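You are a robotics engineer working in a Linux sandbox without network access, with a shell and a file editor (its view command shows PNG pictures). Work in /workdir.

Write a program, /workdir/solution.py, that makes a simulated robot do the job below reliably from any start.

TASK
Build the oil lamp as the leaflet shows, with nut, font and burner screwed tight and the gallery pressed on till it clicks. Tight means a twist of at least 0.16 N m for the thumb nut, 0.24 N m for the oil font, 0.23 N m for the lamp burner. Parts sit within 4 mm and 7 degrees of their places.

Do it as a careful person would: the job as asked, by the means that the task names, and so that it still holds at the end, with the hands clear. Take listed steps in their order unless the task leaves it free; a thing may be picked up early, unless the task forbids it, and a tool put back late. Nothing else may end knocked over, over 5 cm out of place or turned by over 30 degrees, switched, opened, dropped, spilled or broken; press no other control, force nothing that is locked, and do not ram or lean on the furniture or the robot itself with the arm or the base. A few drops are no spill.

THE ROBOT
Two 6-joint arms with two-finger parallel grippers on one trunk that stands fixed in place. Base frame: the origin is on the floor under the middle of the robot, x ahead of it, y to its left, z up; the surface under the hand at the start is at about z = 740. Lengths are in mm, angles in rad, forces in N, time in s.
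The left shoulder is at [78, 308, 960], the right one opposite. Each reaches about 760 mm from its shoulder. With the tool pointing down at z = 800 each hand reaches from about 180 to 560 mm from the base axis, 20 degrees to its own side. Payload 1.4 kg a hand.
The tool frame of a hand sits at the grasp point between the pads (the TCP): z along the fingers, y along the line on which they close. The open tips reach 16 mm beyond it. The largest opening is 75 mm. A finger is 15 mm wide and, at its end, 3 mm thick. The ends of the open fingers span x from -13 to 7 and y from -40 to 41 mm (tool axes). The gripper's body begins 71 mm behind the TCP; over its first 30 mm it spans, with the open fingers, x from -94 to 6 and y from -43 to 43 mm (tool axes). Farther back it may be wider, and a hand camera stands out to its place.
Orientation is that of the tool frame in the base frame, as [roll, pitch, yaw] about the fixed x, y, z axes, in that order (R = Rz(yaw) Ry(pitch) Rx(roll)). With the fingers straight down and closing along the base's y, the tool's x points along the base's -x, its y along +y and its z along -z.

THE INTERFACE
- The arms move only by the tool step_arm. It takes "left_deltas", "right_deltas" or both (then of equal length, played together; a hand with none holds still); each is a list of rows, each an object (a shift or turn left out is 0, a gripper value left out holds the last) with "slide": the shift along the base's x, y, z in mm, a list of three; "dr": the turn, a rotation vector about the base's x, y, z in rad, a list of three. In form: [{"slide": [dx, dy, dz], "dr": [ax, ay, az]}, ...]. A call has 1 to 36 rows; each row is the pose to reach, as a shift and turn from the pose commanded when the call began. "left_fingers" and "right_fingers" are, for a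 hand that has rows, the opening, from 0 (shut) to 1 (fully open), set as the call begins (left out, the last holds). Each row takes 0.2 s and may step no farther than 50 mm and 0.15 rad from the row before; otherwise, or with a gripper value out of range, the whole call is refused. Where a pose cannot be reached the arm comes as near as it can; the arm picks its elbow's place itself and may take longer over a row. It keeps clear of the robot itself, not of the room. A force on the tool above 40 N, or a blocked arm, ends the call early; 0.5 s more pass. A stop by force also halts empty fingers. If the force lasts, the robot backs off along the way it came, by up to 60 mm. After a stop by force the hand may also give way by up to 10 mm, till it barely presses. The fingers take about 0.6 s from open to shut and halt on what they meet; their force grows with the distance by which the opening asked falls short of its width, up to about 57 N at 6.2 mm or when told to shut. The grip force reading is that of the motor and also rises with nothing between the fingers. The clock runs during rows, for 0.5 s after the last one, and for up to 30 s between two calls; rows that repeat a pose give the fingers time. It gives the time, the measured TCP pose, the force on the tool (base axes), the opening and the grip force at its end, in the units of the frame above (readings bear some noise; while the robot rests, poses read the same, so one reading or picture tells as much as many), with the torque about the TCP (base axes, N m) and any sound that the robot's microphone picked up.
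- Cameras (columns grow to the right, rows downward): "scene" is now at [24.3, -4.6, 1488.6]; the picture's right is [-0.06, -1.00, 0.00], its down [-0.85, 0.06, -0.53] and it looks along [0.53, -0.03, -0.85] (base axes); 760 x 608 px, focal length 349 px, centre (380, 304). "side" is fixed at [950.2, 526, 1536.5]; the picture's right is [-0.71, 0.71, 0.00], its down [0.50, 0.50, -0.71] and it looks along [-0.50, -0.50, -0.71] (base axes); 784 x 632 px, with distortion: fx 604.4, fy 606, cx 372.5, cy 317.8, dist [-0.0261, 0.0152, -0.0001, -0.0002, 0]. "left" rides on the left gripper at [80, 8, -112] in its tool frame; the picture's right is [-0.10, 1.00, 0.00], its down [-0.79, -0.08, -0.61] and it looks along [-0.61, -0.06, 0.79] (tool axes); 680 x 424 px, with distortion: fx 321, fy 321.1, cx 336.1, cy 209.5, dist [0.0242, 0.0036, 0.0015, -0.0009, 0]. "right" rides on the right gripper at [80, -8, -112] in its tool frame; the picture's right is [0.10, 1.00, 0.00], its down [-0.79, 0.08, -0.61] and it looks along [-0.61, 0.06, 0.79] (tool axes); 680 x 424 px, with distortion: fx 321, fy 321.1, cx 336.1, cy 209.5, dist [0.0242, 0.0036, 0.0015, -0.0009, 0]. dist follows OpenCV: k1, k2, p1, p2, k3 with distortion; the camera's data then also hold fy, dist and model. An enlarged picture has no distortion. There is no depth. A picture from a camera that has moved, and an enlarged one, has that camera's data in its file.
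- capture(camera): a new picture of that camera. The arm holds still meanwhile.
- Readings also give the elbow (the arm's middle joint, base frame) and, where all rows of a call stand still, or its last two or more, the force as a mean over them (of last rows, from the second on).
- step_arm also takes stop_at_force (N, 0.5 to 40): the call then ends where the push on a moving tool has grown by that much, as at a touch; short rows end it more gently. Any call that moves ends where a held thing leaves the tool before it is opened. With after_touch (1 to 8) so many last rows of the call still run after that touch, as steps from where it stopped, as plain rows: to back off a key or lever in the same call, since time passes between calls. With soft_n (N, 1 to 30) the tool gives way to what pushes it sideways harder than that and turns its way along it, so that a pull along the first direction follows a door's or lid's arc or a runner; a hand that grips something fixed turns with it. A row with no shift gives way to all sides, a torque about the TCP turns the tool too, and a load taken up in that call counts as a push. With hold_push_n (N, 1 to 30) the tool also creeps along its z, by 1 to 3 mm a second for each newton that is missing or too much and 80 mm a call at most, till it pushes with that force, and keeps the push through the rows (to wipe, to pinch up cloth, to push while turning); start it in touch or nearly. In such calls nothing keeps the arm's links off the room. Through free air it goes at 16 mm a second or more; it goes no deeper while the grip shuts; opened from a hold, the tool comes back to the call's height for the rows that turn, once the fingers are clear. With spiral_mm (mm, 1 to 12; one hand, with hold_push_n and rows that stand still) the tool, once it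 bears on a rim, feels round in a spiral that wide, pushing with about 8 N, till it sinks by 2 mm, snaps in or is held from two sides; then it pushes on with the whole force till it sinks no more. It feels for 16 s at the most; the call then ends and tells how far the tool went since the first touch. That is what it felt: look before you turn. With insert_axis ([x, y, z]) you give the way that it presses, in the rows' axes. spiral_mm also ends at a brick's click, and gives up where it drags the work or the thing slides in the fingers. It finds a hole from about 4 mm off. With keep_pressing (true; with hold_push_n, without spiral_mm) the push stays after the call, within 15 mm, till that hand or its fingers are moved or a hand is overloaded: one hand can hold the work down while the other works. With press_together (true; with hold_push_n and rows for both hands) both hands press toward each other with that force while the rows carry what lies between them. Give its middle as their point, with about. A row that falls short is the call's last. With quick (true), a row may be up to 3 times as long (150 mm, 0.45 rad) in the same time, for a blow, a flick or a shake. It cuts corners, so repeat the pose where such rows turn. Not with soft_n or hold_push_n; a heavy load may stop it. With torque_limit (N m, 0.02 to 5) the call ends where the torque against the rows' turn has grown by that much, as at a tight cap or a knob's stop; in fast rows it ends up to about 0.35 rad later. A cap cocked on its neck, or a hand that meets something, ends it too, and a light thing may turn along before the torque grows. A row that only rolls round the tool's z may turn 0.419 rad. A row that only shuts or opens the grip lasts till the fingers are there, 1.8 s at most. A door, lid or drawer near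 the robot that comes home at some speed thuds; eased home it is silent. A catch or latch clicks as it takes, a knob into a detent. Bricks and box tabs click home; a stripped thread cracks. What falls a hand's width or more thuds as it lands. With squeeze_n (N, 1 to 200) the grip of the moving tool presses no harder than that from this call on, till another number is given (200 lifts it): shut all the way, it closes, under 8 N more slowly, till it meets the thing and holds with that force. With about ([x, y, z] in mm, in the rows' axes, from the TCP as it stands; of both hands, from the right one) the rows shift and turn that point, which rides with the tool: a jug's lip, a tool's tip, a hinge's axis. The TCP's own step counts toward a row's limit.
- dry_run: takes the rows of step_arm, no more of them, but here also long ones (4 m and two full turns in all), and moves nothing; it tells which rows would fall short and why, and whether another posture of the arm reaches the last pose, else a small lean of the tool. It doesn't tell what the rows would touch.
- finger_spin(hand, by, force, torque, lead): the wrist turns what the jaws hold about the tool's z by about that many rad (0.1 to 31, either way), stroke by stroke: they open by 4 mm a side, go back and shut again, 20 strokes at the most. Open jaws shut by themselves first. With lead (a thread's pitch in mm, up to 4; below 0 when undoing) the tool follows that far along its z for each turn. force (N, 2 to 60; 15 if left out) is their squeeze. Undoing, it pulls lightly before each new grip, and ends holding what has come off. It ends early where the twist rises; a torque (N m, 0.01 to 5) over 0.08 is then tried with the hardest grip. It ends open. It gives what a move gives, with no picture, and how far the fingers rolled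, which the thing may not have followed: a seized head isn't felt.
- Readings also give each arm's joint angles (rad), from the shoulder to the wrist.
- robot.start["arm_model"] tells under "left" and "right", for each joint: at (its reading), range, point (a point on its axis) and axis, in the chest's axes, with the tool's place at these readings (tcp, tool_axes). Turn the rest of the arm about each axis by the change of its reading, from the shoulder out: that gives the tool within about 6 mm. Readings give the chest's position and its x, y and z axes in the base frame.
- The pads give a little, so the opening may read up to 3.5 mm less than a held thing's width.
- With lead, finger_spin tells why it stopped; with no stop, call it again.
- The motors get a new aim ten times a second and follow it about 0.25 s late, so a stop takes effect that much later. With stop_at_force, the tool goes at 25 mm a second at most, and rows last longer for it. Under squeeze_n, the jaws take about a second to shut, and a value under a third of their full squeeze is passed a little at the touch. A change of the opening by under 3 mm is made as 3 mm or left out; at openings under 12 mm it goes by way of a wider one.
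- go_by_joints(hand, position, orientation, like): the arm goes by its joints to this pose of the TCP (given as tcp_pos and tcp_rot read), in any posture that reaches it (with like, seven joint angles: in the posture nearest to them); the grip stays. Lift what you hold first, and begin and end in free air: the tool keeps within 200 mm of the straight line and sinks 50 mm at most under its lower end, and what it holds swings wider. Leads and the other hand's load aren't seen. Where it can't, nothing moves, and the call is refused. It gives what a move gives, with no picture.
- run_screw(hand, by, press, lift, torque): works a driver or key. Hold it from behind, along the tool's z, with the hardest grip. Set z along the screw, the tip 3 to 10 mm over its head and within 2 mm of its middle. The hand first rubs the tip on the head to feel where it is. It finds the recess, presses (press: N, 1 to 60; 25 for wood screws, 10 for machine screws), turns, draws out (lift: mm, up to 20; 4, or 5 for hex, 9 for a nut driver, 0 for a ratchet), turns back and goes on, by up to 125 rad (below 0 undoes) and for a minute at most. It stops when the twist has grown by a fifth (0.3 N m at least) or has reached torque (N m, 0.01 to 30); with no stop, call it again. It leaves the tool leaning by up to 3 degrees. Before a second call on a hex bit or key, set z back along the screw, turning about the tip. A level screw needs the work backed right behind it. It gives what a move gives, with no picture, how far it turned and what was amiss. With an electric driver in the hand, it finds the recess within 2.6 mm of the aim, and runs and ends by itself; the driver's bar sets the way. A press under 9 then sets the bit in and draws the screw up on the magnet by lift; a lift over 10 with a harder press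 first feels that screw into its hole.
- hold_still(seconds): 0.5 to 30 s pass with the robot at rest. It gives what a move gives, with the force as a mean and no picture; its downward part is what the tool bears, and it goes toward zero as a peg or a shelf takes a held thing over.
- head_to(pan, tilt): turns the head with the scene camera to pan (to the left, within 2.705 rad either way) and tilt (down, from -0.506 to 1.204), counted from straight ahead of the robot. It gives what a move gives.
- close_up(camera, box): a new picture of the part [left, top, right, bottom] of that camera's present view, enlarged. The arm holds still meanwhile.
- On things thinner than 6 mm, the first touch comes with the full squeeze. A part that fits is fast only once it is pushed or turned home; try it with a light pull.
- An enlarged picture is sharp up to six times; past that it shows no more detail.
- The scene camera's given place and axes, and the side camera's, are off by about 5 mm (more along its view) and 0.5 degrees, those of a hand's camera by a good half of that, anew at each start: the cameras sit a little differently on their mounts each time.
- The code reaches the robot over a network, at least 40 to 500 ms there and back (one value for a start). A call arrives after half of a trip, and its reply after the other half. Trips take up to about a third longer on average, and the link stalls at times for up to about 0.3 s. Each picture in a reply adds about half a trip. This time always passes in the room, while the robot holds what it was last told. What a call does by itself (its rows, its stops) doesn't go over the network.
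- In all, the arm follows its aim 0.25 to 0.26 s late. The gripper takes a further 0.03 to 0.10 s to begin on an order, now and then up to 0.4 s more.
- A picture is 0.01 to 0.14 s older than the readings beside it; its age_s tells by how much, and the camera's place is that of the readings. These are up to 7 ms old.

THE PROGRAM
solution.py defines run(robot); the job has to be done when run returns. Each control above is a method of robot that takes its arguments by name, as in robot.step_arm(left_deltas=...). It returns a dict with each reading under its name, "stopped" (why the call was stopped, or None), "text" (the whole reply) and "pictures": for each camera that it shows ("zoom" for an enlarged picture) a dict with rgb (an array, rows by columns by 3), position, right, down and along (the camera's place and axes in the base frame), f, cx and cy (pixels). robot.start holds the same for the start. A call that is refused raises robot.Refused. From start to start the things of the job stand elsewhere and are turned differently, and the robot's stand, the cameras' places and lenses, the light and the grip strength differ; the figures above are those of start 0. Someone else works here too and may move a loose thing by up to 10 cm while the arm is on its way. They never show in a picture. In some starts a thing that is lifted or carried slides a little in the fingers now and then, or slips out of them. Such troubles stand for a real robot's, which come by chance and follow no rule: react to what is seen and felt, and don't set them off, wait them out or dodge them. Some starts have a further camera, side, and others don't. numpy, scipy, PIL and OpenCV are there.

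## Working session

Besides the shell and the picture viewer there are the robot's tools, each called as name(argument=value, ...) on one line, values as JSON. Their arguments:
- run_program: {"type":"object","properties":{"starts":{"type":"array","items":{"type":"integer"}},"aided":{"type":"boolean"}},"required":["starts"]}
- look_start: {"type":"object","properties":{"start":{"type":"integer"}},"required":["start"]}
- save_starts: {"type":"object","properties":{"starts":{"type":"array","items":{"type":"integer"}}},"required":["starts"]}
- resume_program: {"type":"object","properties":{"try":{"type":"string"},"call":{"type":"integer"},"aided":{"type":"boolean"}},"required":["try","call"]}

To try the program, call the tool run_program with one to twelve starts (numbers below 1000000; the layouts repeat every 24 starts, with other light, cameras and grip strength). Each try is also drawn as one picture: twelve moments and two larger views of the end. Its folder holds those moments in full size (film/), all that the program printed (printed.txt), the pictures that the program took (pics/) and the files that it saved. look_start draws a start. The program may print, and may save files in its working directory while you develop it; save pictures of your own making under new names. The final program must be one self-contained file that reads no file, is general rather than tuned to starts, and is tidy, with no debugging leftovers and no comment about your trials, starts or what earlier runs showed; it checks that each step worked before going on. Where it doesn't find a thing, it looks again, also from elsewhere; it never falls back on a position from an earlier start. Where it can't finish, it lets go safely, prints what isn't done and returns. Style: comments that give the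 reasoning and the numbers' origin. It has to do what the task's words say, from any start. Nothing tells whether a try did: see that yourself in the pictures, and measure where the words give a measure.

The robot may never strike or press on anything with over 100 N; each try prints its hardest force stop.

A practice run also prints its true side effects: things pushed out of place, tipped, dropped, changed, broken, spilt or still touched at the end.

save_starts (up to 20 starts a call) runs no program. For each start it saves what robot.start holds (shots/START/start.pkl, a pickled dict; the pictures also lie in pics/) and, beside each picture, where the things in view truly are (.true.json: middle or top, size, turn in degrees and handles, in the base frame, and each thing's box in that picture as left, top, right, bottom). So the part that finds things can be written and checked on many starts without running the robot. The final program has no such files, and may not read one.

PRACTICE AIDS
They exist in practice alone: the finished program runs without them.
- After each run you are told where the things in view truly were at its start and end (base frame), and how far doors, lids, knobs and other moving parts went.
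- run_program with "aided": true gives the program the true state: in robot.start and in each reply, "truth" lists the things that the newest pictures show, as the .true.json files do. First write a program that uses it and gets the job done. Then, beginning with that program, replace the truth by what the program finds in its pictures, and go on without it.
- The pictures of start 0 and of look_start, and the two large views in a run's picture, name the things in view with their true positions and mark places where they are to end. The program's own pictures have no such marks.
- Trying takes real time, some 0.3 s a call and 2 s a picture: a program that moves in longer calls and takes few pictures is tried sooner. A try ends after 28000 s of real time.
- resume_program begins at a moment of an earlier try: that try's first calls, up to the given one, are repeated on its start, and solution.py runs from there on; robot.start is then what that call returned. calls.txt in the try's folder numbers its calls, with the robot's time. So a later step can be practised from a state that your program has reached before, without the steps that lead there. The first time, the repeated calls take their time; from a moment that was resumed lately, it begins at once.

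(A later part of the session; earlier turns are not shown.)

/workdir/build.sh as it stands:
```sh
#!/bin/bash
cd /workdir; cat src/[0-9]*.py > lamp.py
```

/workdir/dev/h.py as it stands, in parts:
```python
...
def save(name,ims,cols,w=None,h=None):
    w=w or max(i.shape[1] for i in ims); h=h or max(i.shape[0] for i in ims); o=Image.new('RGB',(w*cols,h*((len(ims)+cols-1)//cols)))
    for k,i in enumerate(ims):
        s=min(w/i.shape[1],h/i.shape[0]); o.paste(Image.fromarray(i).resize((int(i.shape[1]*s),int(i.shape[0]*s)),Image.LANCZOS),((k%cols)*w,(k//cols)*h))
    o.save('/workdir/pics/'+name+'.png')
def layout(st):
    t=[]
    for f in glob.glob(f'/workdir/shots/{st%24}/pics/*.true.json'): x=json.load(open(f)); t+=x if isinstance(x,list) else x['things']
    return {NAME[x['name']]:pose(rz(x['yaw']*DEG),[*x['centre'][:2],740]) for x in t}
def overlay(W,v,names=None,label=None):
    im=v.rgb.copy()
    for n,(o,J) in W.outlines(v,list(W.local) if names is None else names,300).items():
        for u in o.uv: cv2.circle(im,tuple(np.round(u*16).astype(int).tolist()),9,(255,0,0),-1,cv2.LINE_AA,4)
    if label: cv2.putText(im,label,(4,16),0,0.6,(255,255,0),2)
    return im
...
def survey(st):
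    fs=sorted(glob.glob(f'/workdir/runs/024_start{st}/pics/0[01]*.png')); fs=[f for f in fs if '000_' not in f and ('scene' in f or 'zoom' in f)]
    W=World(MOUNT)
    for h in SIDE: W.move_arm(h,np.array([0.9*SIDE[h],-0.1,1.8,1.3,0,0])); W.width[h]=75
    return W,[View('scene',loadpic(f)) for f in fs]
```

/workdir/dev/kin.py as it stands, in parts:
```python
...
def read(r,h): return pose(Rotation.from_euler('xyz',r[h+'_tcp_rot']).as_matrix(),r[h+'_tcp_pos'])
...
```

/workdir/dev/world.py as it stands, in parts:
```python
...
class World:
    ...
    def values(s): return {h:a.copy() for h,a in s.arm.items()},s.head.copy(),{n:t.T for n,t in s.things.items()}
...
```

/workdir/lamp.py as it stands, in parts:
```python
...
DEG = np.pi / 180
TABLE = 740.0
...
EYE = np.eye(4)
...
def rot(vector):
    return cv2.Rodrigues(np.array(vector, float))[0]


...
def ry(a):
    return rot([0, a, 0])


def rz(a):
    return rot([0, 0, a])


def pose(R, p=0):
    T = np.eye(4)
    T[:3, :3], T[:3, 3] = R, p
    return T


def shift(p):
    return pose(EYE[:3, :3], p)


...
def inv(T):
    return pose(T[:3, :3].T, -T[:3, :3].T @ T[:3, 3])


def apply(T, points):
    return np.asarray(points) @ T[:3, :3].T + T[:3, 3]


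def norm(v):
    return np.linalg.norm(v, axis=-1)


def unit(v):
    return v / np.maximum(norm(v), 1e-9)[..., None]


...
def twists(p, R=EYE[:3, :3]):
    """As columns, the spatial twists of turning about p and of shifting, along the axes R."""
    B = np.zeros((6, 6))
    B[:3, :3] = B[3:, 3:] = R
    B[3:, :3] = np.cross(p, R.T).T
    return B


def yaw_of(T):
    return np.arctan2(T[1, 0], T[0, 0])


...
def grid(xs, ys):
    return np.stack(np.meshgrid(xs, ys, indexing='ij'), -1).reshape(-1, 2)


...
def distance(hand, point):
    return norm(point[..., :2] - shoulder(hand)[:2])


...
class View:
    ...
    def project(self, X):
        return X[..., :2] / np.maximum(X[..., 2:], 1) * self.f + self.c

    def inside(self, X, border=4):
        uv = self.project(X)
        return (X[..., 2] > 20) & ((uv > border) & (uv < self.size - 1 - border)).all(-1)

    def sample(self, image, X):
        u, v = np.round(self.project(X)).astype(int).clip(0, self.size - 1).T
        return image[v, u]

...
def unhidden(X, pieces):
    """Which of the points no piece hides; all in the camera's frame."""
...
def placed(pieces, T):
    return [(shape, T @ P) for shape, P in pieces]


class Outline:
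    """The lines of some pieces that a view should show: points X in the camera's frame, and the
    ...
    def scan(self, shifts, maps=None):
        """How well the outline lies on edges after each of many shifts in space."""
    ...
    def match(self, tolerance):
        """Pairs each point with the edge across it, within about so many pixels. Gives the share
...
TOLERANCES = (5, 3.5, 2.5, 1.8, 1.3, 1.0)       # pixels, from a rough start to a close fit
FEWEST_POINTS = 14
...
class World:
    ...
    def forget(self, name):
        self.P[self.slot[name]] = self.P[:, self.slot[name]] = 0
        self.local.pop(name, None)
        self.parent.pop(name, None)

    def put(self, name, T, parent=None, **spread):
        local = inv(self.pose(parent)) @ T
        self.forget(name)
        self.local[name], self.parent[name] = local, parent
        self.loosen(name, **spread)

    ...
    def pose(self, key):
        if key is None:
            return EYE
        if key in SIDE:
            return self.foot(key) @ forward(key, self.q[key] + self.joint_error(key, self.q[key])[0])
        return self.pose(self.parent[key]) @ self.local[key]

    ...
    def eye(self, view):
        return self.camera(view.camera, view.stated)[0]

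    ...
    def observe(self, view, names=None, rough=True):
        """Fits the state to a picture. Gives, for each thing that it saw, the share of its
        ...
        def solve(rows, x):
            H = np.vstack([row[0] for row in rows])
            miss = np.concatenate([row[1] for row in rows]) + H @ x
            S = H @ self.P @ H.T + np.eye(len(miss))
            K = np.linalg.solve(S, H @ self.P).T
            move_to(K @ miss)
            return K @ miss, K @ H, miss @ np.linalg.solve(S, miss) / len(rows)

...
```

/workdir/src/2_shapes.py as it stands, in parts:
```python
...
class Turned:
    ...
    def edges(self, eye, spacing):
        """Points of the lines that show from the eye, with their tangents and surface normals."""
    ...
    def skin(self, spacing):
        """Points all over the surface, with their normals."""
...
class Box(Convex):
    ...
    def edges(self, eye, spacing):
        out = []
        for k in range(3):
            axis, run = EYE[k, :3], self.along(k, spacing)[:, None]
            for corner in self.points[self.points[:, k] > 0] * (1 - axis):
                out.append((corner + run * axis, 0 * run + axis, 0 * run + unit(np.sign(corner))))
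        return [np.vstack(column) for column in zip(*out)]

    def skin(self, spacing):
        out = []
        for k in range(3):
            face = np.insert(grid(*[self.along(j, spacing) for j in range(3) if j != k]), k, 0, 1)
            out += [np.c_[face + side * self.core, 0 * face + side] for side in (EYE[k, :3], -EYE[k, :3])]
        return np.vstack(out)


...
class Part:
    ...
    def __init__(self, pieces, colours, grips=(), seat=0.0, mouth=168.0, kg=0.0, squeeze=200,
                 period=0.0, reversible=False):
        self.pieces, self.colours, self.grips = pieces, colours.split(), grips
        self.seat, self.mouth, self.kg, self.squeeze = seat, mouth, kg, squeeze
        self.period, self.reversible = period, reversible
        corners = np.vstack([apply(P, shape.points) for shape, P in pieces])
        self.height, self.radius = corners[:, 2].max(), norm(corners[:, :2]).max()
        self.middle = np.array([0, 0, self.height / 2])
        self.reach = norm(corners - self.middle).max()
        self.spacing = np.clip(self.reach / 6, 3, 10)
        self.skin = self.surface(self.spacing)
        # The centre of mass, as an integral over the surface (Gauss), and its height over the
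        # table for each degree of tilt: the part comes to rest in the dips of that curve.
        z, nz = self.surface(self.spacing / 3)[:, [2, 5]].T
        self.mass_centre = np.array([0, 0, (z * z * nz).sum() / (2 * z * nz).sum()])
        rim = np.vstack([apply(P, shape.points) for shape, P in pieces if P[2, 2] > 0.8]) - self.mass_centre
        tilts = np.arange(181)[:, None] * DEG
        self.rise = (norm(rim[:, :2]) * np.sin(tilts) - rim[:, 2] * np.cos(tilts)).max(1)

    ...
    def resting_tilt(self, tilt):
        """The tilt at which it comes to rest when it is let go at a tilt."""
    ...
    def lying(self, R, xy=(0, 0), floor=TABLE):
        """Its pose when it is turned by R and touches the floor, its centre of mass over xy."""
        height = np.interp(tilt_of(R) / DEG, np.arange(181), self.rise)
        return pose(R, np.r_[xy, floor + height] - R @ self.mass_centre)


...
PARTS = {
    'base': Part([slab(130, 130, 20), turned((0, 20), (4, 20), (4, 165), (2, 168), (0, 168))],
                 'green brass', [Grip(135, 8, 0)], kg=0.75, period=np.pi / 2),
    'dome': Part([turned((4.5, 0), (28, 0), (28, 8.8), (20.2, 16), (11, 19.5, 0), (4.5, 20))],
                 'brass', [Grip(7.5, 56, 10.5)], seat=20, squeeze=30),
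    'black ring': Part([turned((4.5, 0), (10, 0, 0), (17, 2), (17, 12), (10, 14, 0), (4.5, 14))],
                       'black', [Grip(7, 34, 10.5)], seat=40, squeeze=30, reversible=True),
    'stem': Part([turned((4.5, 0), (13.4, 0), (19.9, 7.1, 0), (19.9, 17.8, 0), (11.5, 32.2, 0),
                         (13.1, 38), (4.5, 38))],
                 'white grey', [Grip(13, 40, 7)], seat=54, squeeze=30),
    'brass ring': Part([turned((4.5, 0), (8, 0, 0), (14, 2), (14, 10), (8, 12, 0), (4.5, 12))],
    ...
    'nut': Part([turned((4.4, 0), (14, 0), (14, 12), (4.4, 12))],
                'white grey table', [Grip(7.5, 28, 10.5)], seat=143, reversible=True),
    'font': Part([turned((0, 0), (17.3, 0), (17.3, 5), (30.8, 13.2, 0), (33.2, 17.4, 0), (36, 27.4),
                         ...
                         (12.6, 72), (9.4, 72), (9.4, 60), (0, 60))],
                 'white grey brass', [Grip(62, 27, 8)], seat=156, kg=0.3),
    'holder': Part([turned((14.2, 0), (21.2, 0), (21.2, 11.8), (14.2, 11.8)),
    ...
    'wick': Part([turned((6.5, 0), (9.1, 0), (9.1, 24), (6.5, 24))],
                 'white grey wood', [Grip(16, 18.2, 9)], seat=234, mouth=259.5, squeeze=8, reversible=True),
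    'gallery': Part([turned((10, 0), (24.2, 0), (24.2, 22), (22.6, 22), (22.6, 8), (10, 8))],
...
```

View /workdir/pics/a.png

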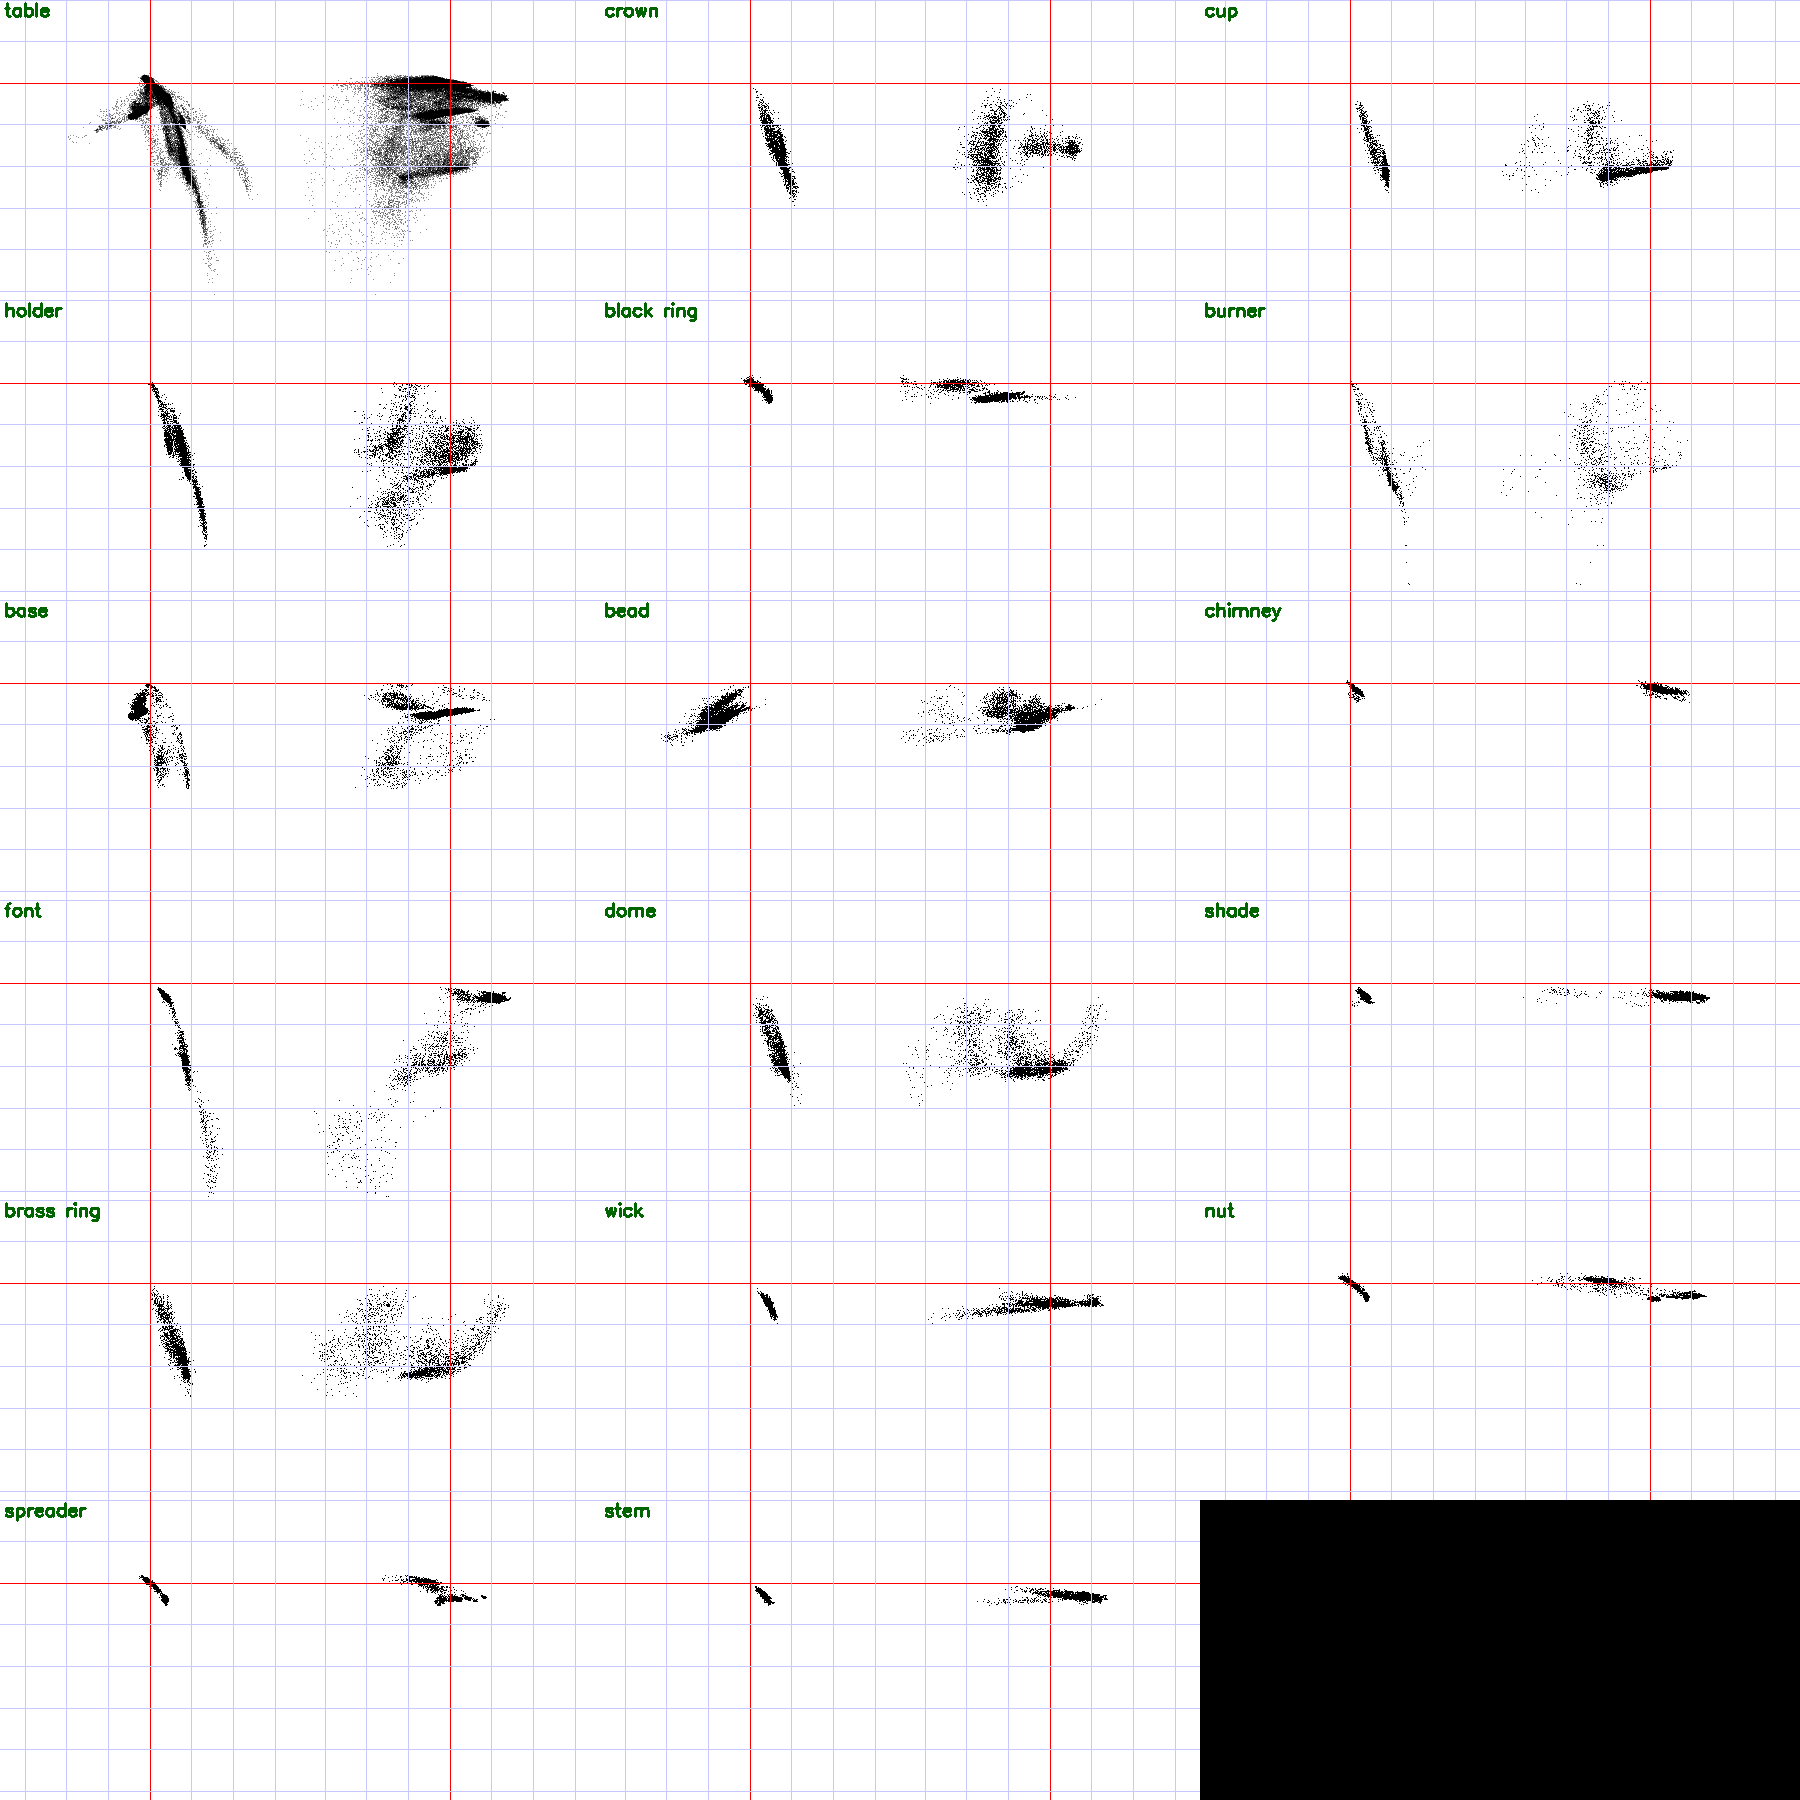

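```bash
cd /workdir; export OPENBLAS_NUM_THREADS=1; python - <<'E'
p='src/2_shapes.py'; s=open(p).read()
for a,b in (("'white grey brass'","'pale brass'"),("'white grey table'","'pale blue'"),("'white grey wood'","'pale'"),("'white grey'","'pale'"),("'black', [Grip","'dark', [Grip")): s=s.replace(a,b)
s=s.replace("""        rim = np.vstack([apply(P, shape.points) for shape, P in pieces if P[2, 2] > 0.8]) - self.mass_centre
""","""        rim = np.vstack([apply(P, shape.points) for shape, P in self.body]) - self.mass_centre
""")
s=s.replace("""        corners = np.vstack(""","""        self.body = [(shape, P) for shape, P in pieces if P[2, 2] > 0.8]
        self.trim = [(shape, P) for shape, P in pieces if P[2, 2] <= 0.8]       # spokes, knob
        corners = np.vstack(""")
open(p,'w').write(s)
E
cat > src/5_finder.py <<'E'
# ---------------------------------------------------------------------------- looking for things

def tints(view):
    """Log red / green, log blue / green and log brightness of each pixel."""
    L = np.log(cv2.GaussianBlur(view.rgb, (0, 0), 1).astype(np.float32) + 8)
    return np.dstack([L[..., 0] - L[..., 1], L[..., 2] - L[..., 1], L.mean(2)])


def colour_masks(tint):
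    """From tints taken against the table's, which rids them of light and colour cast. The bounds
    enclose what the materials measured under many lights. Steel and glass show the table's blue."""
    red, blue, bright = np.moveaxis(tint, 2, 0)
    return {'blue': np.hypot(red, blue) < 0.14,
            'pale': (np.hypot(red - 0.21, blue + 0.2) < 0.17) & (bright > -0.7),
            'dark': (np.hypot(red - 0.12, blue + 0.1) < 0.22) & (bright < -0.3),
            'brass': (blue < -0.35) & (red > 0) & (red < -0.6 * blue),
            'copper': (blue < -0.15) & (red > np.maximum(0.35, -0.7 * blue)),
            'green': (blue < -0.1) & (red < -0.03),
            'wood': (np.hypot(red - 0.38, blue + 0.5) < 0.17) & (bright > -0.4)}


class Table:
    """The rectangle of the blue table top, as the head sees it."""

    def __init__(self, view):
        xs, ys = np.arange(100, 1200, 5.0), np.arange(-900, 1000, 5.0)
        xy = grid(xs, ys)
        X = apply(inv(view.stated), np.c_[xy, np.full(len(xy), TABLE)])
        tint = view.sample(tints(view), X)
        ahead = (np.abs(xy - [500, 0]) < [150, 350]).all(1)
        tint -= np.median(tint[ahead], 0)
        # Halfway between the table's blue and grey, which lies 0.4 lower on this scale.
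        blue = (view.inside(X) & (tint[:, 1] - tint[:, 0] > -0.2)).reshape(len(xs), -1).astype(np.uint8)
        labels = cv2.connectedComponents(cv2.morphologyEx(blue, cv2.MORPH_OPEN, np.ones((5, 5))))[1].ravel()
        top = xy[labels == np.bincount(labels[ahead & (labels > 0)]).argmax()]
        middle, sides, angle = cv2.minAreaRect(top.astype(np.float32))
        quarters = round(angle / 90)
        self.T = pose(rz((angle - 90 * quarters) * DEG), [*middle, TABLE])
        self.half = np.roll(sides, quarters) / 2

    def margin(self, xy):
        """How far points lie within the edges."""
        return (self.half - np.abs((xy - self.T[:2, 3]) @ self.T[:2, :2])).min(-1)

    def points(self, step, margin=0.0):
        """A grid over the part of it that an arm can reach."""
        xy = grid(*[np.linspace(margin - h, h - margin, int(2 * (h - margin) / step) + 2) for h in self.half])
        xy = xy @ self.T[:2, :2].T + self.T[:2, 3]
        return xy[np.minimum(distance('left', xy), distance('right', xy)) < 800]


def best_shift(view, eye, pieces, T, axes, reaches, maps=None, others=()):
    """Slides a thing from T along two axes of the room, to where it lies best on edges."""
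    outline = Outline(view, pieces, inv(eye) @ T, others, most=50)
    if len(outline) < FEWEST_POINTS:
        return 0, T
    step = 2.5 * outline.X[:, 2].mean() / view.f[0]         # the width of a ridge in the edge maps
    shifts = grid(*[np.linspace(-r, r, 2 * int(r / step) + 1) for r in reaches]) @ axes
    score = outline.scan(shifts @ eye[:3, :3], maps)
    return score.max(), shift(shifts[score.argmax()]) @ T


def turns_of(part, fallen):
    """The ways in which a part may be turned: upright, or also in each way that it can lie.
    Steps are such that no point of it moves more than about 6 mm."""
    step = 6 / part.reach
    if part is PARTS['leaflet']:        # it faces the robot
        return [rz(a) for a in np.arange(-0.5, 0.5, step)]
    turns = [rz(a) for a in np.arange(0, part.period, step)] if part.period and not part.trim else [rz(0)]
    if fallen:
        for tilt in sorted({part.resting_tilt(k * DEG) for k in range(0, 91 if part.reversible else 181, 2)} - {0}):
            round_about = np.pi if part.reversible else 2 * np.pi
            turns += [rz(a) @ ry(tilt) for a in np.arange(0, round_about, step / max(np.sin(tilt), 1e-3))]
    return turns


class Search:
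    """Looks in one picture for things whose places are not known."""

    def __init__(self, world, table, view):
        self.world, self.table, self.view = world, table, view
        self.eye = world.eye(view)
        self.back = inv(self.eye)

    @cached_property
    def colours(self):
        xy = self.table.points(15, 30)
        X = apply(self.back, np.c_[xy, np.full(len(xy), TABLE)])
        X = X[self.view.inside(X)]
        X = X[unhidden(X, self.screens())]
        tint = tints(self.view)
        return colour_masks(tint - (np.median(self.view.sample(tint, X), 0) if len(X) else 0))

    def screens(self):
        return [piece for pieces in self.world.screens(self.view).values() for piece in pieces]

    def unexplained(self):
        """The pixels that show neither a known thing nor a hand."""
        mask = np.ones(self.view.size[::-1], np.uint8)
        for name in set(self.world.local) - {'chimney'}:
            X = apply(self.back @ self.world.pose(name), PARTS[name].skin[:, :3])
            X = X[self.view.inside(X, -20)]
            for uv, depth in zip(np.round(self.view.project(X)).astype(int).tolist(), X[:, 2]):
                cv2.circle(mask, uv, round(0.7 * PARTS[name].spacing * self.view.f[0] / depth), 0, -1)
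        return mask

    def painted(self, part):
        return np.any([self.colours[colour] for colour in part.colours], 0)

    def candidates(self, name, fallen, cells, size, free):
        """The likeliest poses of a part within some square cells of the table."""
        part, view = PARTS[name], self.view
        paint = self.painted(part) * free
        maps = view.edge_maps * (cv2.dilate(paint, np.ones((7, 7))) * free)
        floors = [(xy, TABLE) for xy in cells]
        if fallen and 'base' in self.world.local:
            plate = self.world.pose('base')[:2, 3]
            floors += [(xy, TABLE + 20) for xy in cells if norm(xy - plate) < 70 + size / 2]
        turns, found = turns_of(part, fallen), []
        for xy, floor in floors:
            box = grid(*[[-size / 2 - part.reach, size / 2 + part.reach]] * 2) + xy
            box = np.vstack([np.c_[box, np.full(4, floor + z)] for z in (0, part.height)])
            uv = view.project(apply(self.back, box)).clip(0, view.size).astype(int)
            scale = view.f[0] / norm(self.eye[:3, 3] - [*xy, floor])
            if paint[uv[:, 1].min():uv[:, 1].max(), uv[:, 0].min():uv[:, 0].max()].sum() > 0.2 * (part.radius * scale) ** 2:
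                found += [(*best_shift(view, self.eye, part.body, part.lying(R, xy, floor), EYE[:2, :3],
                                       [0.55 * size] * 2, maps), self, floor) for R in turns]
        return found

    def polish(self, name, T, floor):
        """Fits a part that lies on a floor to the edges near it."""
        part, screens = PARTS[name], self.screens()
        free = [2, 3, 4] if abs(T[2, 2]) > 0.999 or not part.seat else [0, 1, 2, 3, 4]
        for tolerance in TOLERANCES:
            outline = Outline(self.view, part.body, self.back @ T, screens)
            if len(outline) < FEWEST_POINTS:
                break
            _, information, pull = outline.match(tolerance)
            centre = apply(T, part.mass_centre)
            B = np.linalg.solve(twists(T[:3, 3], self.eye[:3, :3]), twists(centre))[:, free]
            x = np.zeros(6)
            x[free] = np.linalg.solve(B.T @ information @ B + np.diag([100, 100, 100, 0.04, 0.04])[np.ix_(free, free)],
                                      B.T @ pull)
            T = part.lying(rot(x[:3]) @ T[:3, :3], centre[:2] + x[3:5], floor)
        return T

    def turn_trim(self, name, T):
        """Turns a part about its axis till its spokes or its knob lie on edges."""
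        part = PARTS[name]

        def fit(angle):
            seen = self.back @ T @ pose(rz(angle))
            outline = Outline(self.view, part.trim, seen, placed(part.body, seen))
            return outline.scan(np.zeros((1, 3)))[0] * min(len(outline), 25) if len(outline) else 0

        return T @ pose(rz(max(np.arange(0, part.period, 3 * DEG), key=fit))) if part.trim else T

    def quality(self, name, T):
        """From 0 to 1: the share of the outline that lies on edges, cut down if little of the
        part shows or if it has the wrong colour."""
        part, screens, seen = PARTS[name], self.screens(), self.back @ T
        outline = Outline(self.view, part.body, seen, screens)
        X, normal = apply(seen, part.skin[:, :3]), part.skin[:, 3:] @ seen[:3, :3].T
        X = (X + 0.2 * normal)[(unit(X) * normal).sum(1) < -0.3]
        X = X[unhidden(X, placed(part.pieces, seen))]
        shown = self.view.inside(X) & unhidden(X, screens)
        if len(outline) < FEWEST_POINTS or not shown.any():
            return 0
        painted = self.view.sample(self.painted(part), X[shown]).mean()
        return outline.match(1.3)[0] * min(1, painted / 0.7) * min(1, shown.mean() / 0.6)


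def find(world, table, views, names, fallen=False, near=None, least=0.5):
    """Looks for things on the table, all over it or within 150 mm of a point, and enters those
    that it finds in the world. Gives their qualities."""
    searches = [Search(world, table, view) for view in views]
    # Within a cell this size, a thing is seen from nearly the same side.
    size = 0.13 * (searches[0].eye[2, 3] - TABLE)
    cells = table.points(size, size / 2)
    if near is not None:
        cells = cells[norm(cells - near[:2]) < 150 + size / 2]
    X = np.c_[cells, np.full(len(cells), TABLE + 20)]
    off_centre = np.array([np.abs(s.view.project(apply(s.back, X)) / s.view.size - 0.5).max(1) for s in searches])
    shares = [cells[(off_centre.argmin(0) == k) & (off_centre[k] < 0.5)] for k in range(len(searches))]
    masks = [search.unexplained() for search in searches]
    shortlist = []
    for name in names:
        rough = [candidate for search, share, mask in zip(searches, shares, masks) if len(share)
                 for candidate in search.candidates(name, fallen, share, size, mask)]
        kept = []
        for score, T, search, floor in sorted(rough, key=lambda candidate: -candidate[0]):
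            distinct = all(norm(T[:3, 3] - U[:3, 3]) > 10 or T[:3, 2] @ U[:3, 2] < 0.9 for U in kept)
            if score > 0.15 and distinct and len(kept) < (10 if fallen else 3):
                kept.append(T)
                T = search.polish(name, T, floor)
                shortlist.append((search.quality(name, T), name, T, search))
    # A small outline can fit a detail of a large thing, so large things have the first claim.
    shortlist.sort(key=lambda entry: -entry[0] * PARTS[entry[1]].reach ** 0.3)
    found = {}
    for quality, name, T, search in shortlist:
        if name not in found and quality > least and search.quality(name, T) > least:
            found[name] = quality
            on_table = abs(T[2, 2]) > 0.999
            world.put(name, search.turn_trim(name, T), turn=0.1, tilt=0 if on_table else 0.15)
            spread = np.diag([25.0 ** 2, 25.0 ** 2, 0.2 ** 2 if on_table else 3.0 ** 2])
            axes = world.pose(name)[:3, :3]
            world.P[world.slot[name], world.slot[name]][3:, 3:] = axes.T @ spread @ axes
            if not world.observe(search.view, [name], rough=False):
                world.forget(name)
                del found[name]
    return found


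E
./build.sh; cat > dev/e23.py <<'E'
from h import *
ims=[]
for st in map(int,sys.argv[1:]):
    W,V=survey(st); t0=time.process_time(); tb=Table(V[0])
    f=find(W,tb,V[:1],['leaflet'],least=0.3); f|=find(W,tb,V[1:],[n for n in PARTS if n!='leaflet'],least=0.2); L=layout(st)
    print(st,f'{time.process_time()-t0:.0f}s',tb.T[:2,3]-tb.half,tb.T[:2,3]+tb.half,round(yaw_of(tb.T)/DEG,1),'missing',[n for n in PARTS if n not in f],'low',{n:round(float(q),2) for n,q in f.items() if q<0.75},'WRONG',{n:(W.pose(n)[:2,3]-L[n][:2,3]) for n in f if n in L and norm(W.pose(n)[:2,3]-L[n][:2,3])>22},
      'yaw',[round(((yaw_of(W.pose(n))-yaw_of(L[n])+PARTS[n].period/2)%PARTS[n].period-PARTS[n].period/2)/DEG) for n in ('base','holder','burner') if n in f])
    ims.append(overlay(W,V[0])[130:450,60:660])
save('a',ims,3)
E
cd dev; (python e23.py 24 25 26 27 28 29 & python e23.py 30 31 32 33 34 35; wait)
```

```text
24 22s [ 215.78 -596.28] [936.36 689.51] 0.7 missing [] low {'brass ring': 0.56} WRONG {'stem': array([-21.32,  -6.28]), 'dome': array([-20.45,  -8.41]), 'nut': array([-20.39, -12.02]), 'brass ring': array([ 264.87, -543.77])} yaw [0, 4, 4]
25 23s [ 220. -595.] [935. 685.] 0.0 missing ['black ring', 'stem', 'bead', 'nut', 'font', 'burner', 'wick', 'chimney', 'shade'] low {'brass ring': 0.72, 'dome': 0.55} WRONG {'spreader': array([-328.88,  -92.16]), 'brass ring': array([ 193.96, -173.15]), 'dome': array([  55.88, -458.34])} yaw [0, 2]
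26 21s [ 265. -485.] [985. 800.] 0.0 missing [] low {'base': 0.67} WRONG {} yaw [1, 3, 3]
27 19s [ 271.93 -456.96] [1000.62  823.48] 0.4 missing ['bead', 'shade'] low {'base': 0.67, 'nut': 0.23} WRONG {'nut': array([ 83.03, 211.49])} yaw [1, 0, -4]
28 19s [ 226.41 -505.75] [960.71 798.27] 0.4 missing [] low {'base': 0.69, 'bead': 0.41} WRONG {'bead': array([  -0.8 , -161.21])} yaw [0, 0, -6]
29 17s [ 180. -450.] [895. 830.] 0.0 missing [] low {'brass ring': 0.52} WRONG {'brass ring': array([ 157.09, -513.42])} yaw [0, 0, 0]
30 19s [ 226.77 -516.89] [967.15 781.68] 0.3 missing ['nut'] low {'brass ring': 0.59} WRONG {'brass ring': array([ 183.95, -447.71])} yaw [0, -2, -6]
31 23s [ 262.17 -581.9 ] [984.02 694.6 ] -0.3 missing ['stem', 'burner', 'wick', 'shade'] low {'chimney': 0.7, 'dome': 0.53} WRONG {'dome': array([-204.59, -487.59])} yaw [0, 1]
32 24s [ 220. -655.] [940. 640.] 0.0 missing ['black ring', 'stem', 'nut', 'font', 'burner', 'shade'] low {'base': 0.68, 'spreader': 0.71, 'dome': 0.51} WRONG {'spreader': array([-333.16,  383.87]), 'dome': array([-184.7 , -296.01])} yaw [0, 0]
33 20s [ 313.35 -547.41] [1032.25  732.97] 0.5 missing ['font', 'burner'] low {'base': 0.69, 'spreader': 0.73} WRONG {'nut': array([-19.76, -17.64]), 'spreader': array([-64.94, 168.82])} yaw [0, 1]
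34 18s [ 180.48 -504.23] [909.75 794.27] -0.5 missing [] low {'base': 0.72} WRONG {'spreader': array([-178.4 , -270.33])} yaw [1, 0, 2]
35 20s [ 224.18 -598.06] [955.97 697.68] 0.5 missing ['stem', 'burner'] low {'base': 0.73, 'brass ring': 0.63} WRONG {'brass ring': array([ 108.27, -661.69])} yaw [1, 2]
```

```bash
cd /workdir; ls -la . src dev; wc -l src/* dev/*.py
```

```text
.:
total 100
drwxr-xr-x  8 agent agent  4096 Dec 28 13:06 .
drwxr-xr-x 22 root  root   4096 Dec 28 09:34 ..
-rwxr-xr-x  1 agent agent    53 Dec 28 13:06 build.sh
drwxr-xr-x  3 agent agent  4096 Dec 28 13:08 dev
-rw-r--r--  1 agent agent 51874 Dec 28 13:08 lamp.py
drwxr-xr-x  2 agent agent  4096 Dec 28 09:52 pics
drwxr-xr-x 45 agent agent  4096 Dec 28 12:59 runs
drwxr-xr-x 14 agent agent  4096 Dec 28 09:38 shots
-rw-r--r--  1 agent agent   764 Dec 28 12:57 solution.py
drwxr-xr-x  2 agent agent  4096 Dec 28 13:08 src
drwxr-xr-x  3 agent agent  4096 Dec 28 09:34 start0

dev:
total 70756
drwxr-xr-x 3 agent agent     4096 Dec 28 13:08 .
drwxr-xr-x 8 agent agent     4096 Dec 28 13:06 ..
drwxr-xr-x 2 agent agent     4096 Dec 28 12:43 __pycache__
-rw-r--r-- 1 agent agent     7489 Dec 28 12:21 act.py
-rw-r--r-- 1 agent agent   574932 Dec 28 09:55 cal1.pkl
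-rw-r--r-- 1 agent agent 71667746 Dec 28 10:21 close.pkl
-rw-r--r-- 1 agent agent     1972 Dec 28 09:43 e0.py
-rw-r--r-- 1 agent agent      824 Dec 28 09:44 e1.py
-rw-r--r-- 1 agent agent      795 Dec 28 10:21 e10.py
-rw-r--r-- 1 agent agent      790 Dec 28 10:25 e11.py
-rw-r--r-- 1 agent agent      484 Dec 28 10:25 e12.py
-rw-r--r-- 1 agent agent     1114 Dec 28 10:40 e13.py
-rw-r--r-- 1 agent agent      467 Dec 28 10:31 e14.py
-rw-r--r-- 1 agent agent      484 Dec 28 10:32 e15.py
-rw-r--r-- 1 agent agent     1141 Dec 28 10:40 e16.py
-rw-r--r-- 1 agent agent      778 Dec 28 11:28 e17.py
-rw-r--r-- 1 agent agent      872 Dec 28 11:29 e18.py
-rw-r--r-- 1 agent agent      887 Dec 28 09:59 e2.py
-rw-r--r-- 1 agent agent      761 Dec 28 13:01 e20.py
-rw-r--r-- 1 agent agent      906 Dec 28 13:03 e21.py
-rw-r--r-- 1 agent agent     1809 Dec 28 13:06 e22.py
-rw-r--r-- 1 agent agent      778 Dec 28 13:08 e23.py
-rw-r--r-- 1 agent agent      645 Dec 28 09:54 e3.py
-rw-r--r-- 1 agent agent     1052 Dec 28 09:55 e4.py
-rw-r--r-- 1 agent agent     2053 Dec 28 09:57 e5.py
-rw-r--r-- 1 agent agent      958 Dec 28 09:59 e6.py
-rw-r--r-- 1 agent agent     1968 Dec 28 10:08 e7.py
-rw-r--r-- 1 agent agent      715 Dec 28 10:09 e8.py
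-rw-r--r-- 1 agent agent      511 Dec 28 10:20 e9.py
-rw-r--r-- 1 agent agent     4260 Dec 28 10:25 fit.py
-rw-r--r-- 1 agent agent     2188 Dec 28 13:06 h.py
-rw-r--r-- 1 agent agent    12602 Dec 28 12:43 job.py
-rw-r--r-- 1 agent agent     3141 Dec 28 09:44 kin.py
-rw-r--r-- 1 agent agent     5761 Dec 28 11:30 parts.py
-rw-r--r-- 1 agent agent     6982 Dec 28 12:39 plan.py
-rw-r--r-- 1 agent agent     1028 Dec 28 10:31 plot.py
-rw-r--r-- 1 agent agent     4602 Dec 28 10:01 rig.py
-rw-r--r-- 1 agent agent      454 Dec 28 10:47 sv.py
-rw-r--r-- 1 agent agent     8423 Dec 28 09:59 vis.py
-rw-r--r-- 1 agent agent     9730 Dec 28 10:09 world.py

src:
total 68
drwxr-xr-x 2 agent agent  4096 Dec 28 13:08 .
drwxr-xr-x 8 agent agent  4096 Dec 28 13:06 ..
-rw-r--r-- 1 agent agent  6209 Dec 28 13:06 1_geometry.py
-rw-r--r-- 1 agent agent 15169 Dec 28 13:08 2_shapes.py
-rw-r--r-- 1 agent agent  6594 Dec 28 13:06 3_vision.py
-rw-r--r-- 1 agent agent 12506 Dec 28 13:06 4_world.py
-rw-r--r-- 1 agent agent 11396 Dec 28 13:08 5_finder.py
   210 src/1_geometry.py
   279 src/2_shapes.py
   135 src/3_vision.py
   247 src/4_world.py
   213 src/5_finder.py
   119 dev/act.py
    27 dev/e0.py
    12 dev/e1.py
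    13 dev/e10.py
    20 dev/e11.py
     8 dev/e12.py
    21 dev/e13.py
     5 dev/e14.py
    10 dev/e15.py
    15 dev/e16.py
    11 dev/e17.py
    15 dev/e18.py
    17 dev/e2.py
    11 dev/e20.py
    17 dev/e21.py
    25 dev/e22.py
     9 dev/e23.py
     9 dev/e3.py
    20 dev/e4.py
    27 dev/e5.py
    16 dev/e6.py
    27 dev/e7.py
    14 dev/e8.py
    11 dev/e9.py
    55 dev/fit.py
    30 dev/h.py
   169 dev/job.py
    54 dev/kin.py
    85 dev/parts.py
   101 dev/plan.py
    15 dev/plot.py
    79 dev/rig.py
     8 dev/sv.py
   141 dev/vis.py
   148 dev/world.py
  2448 total
```

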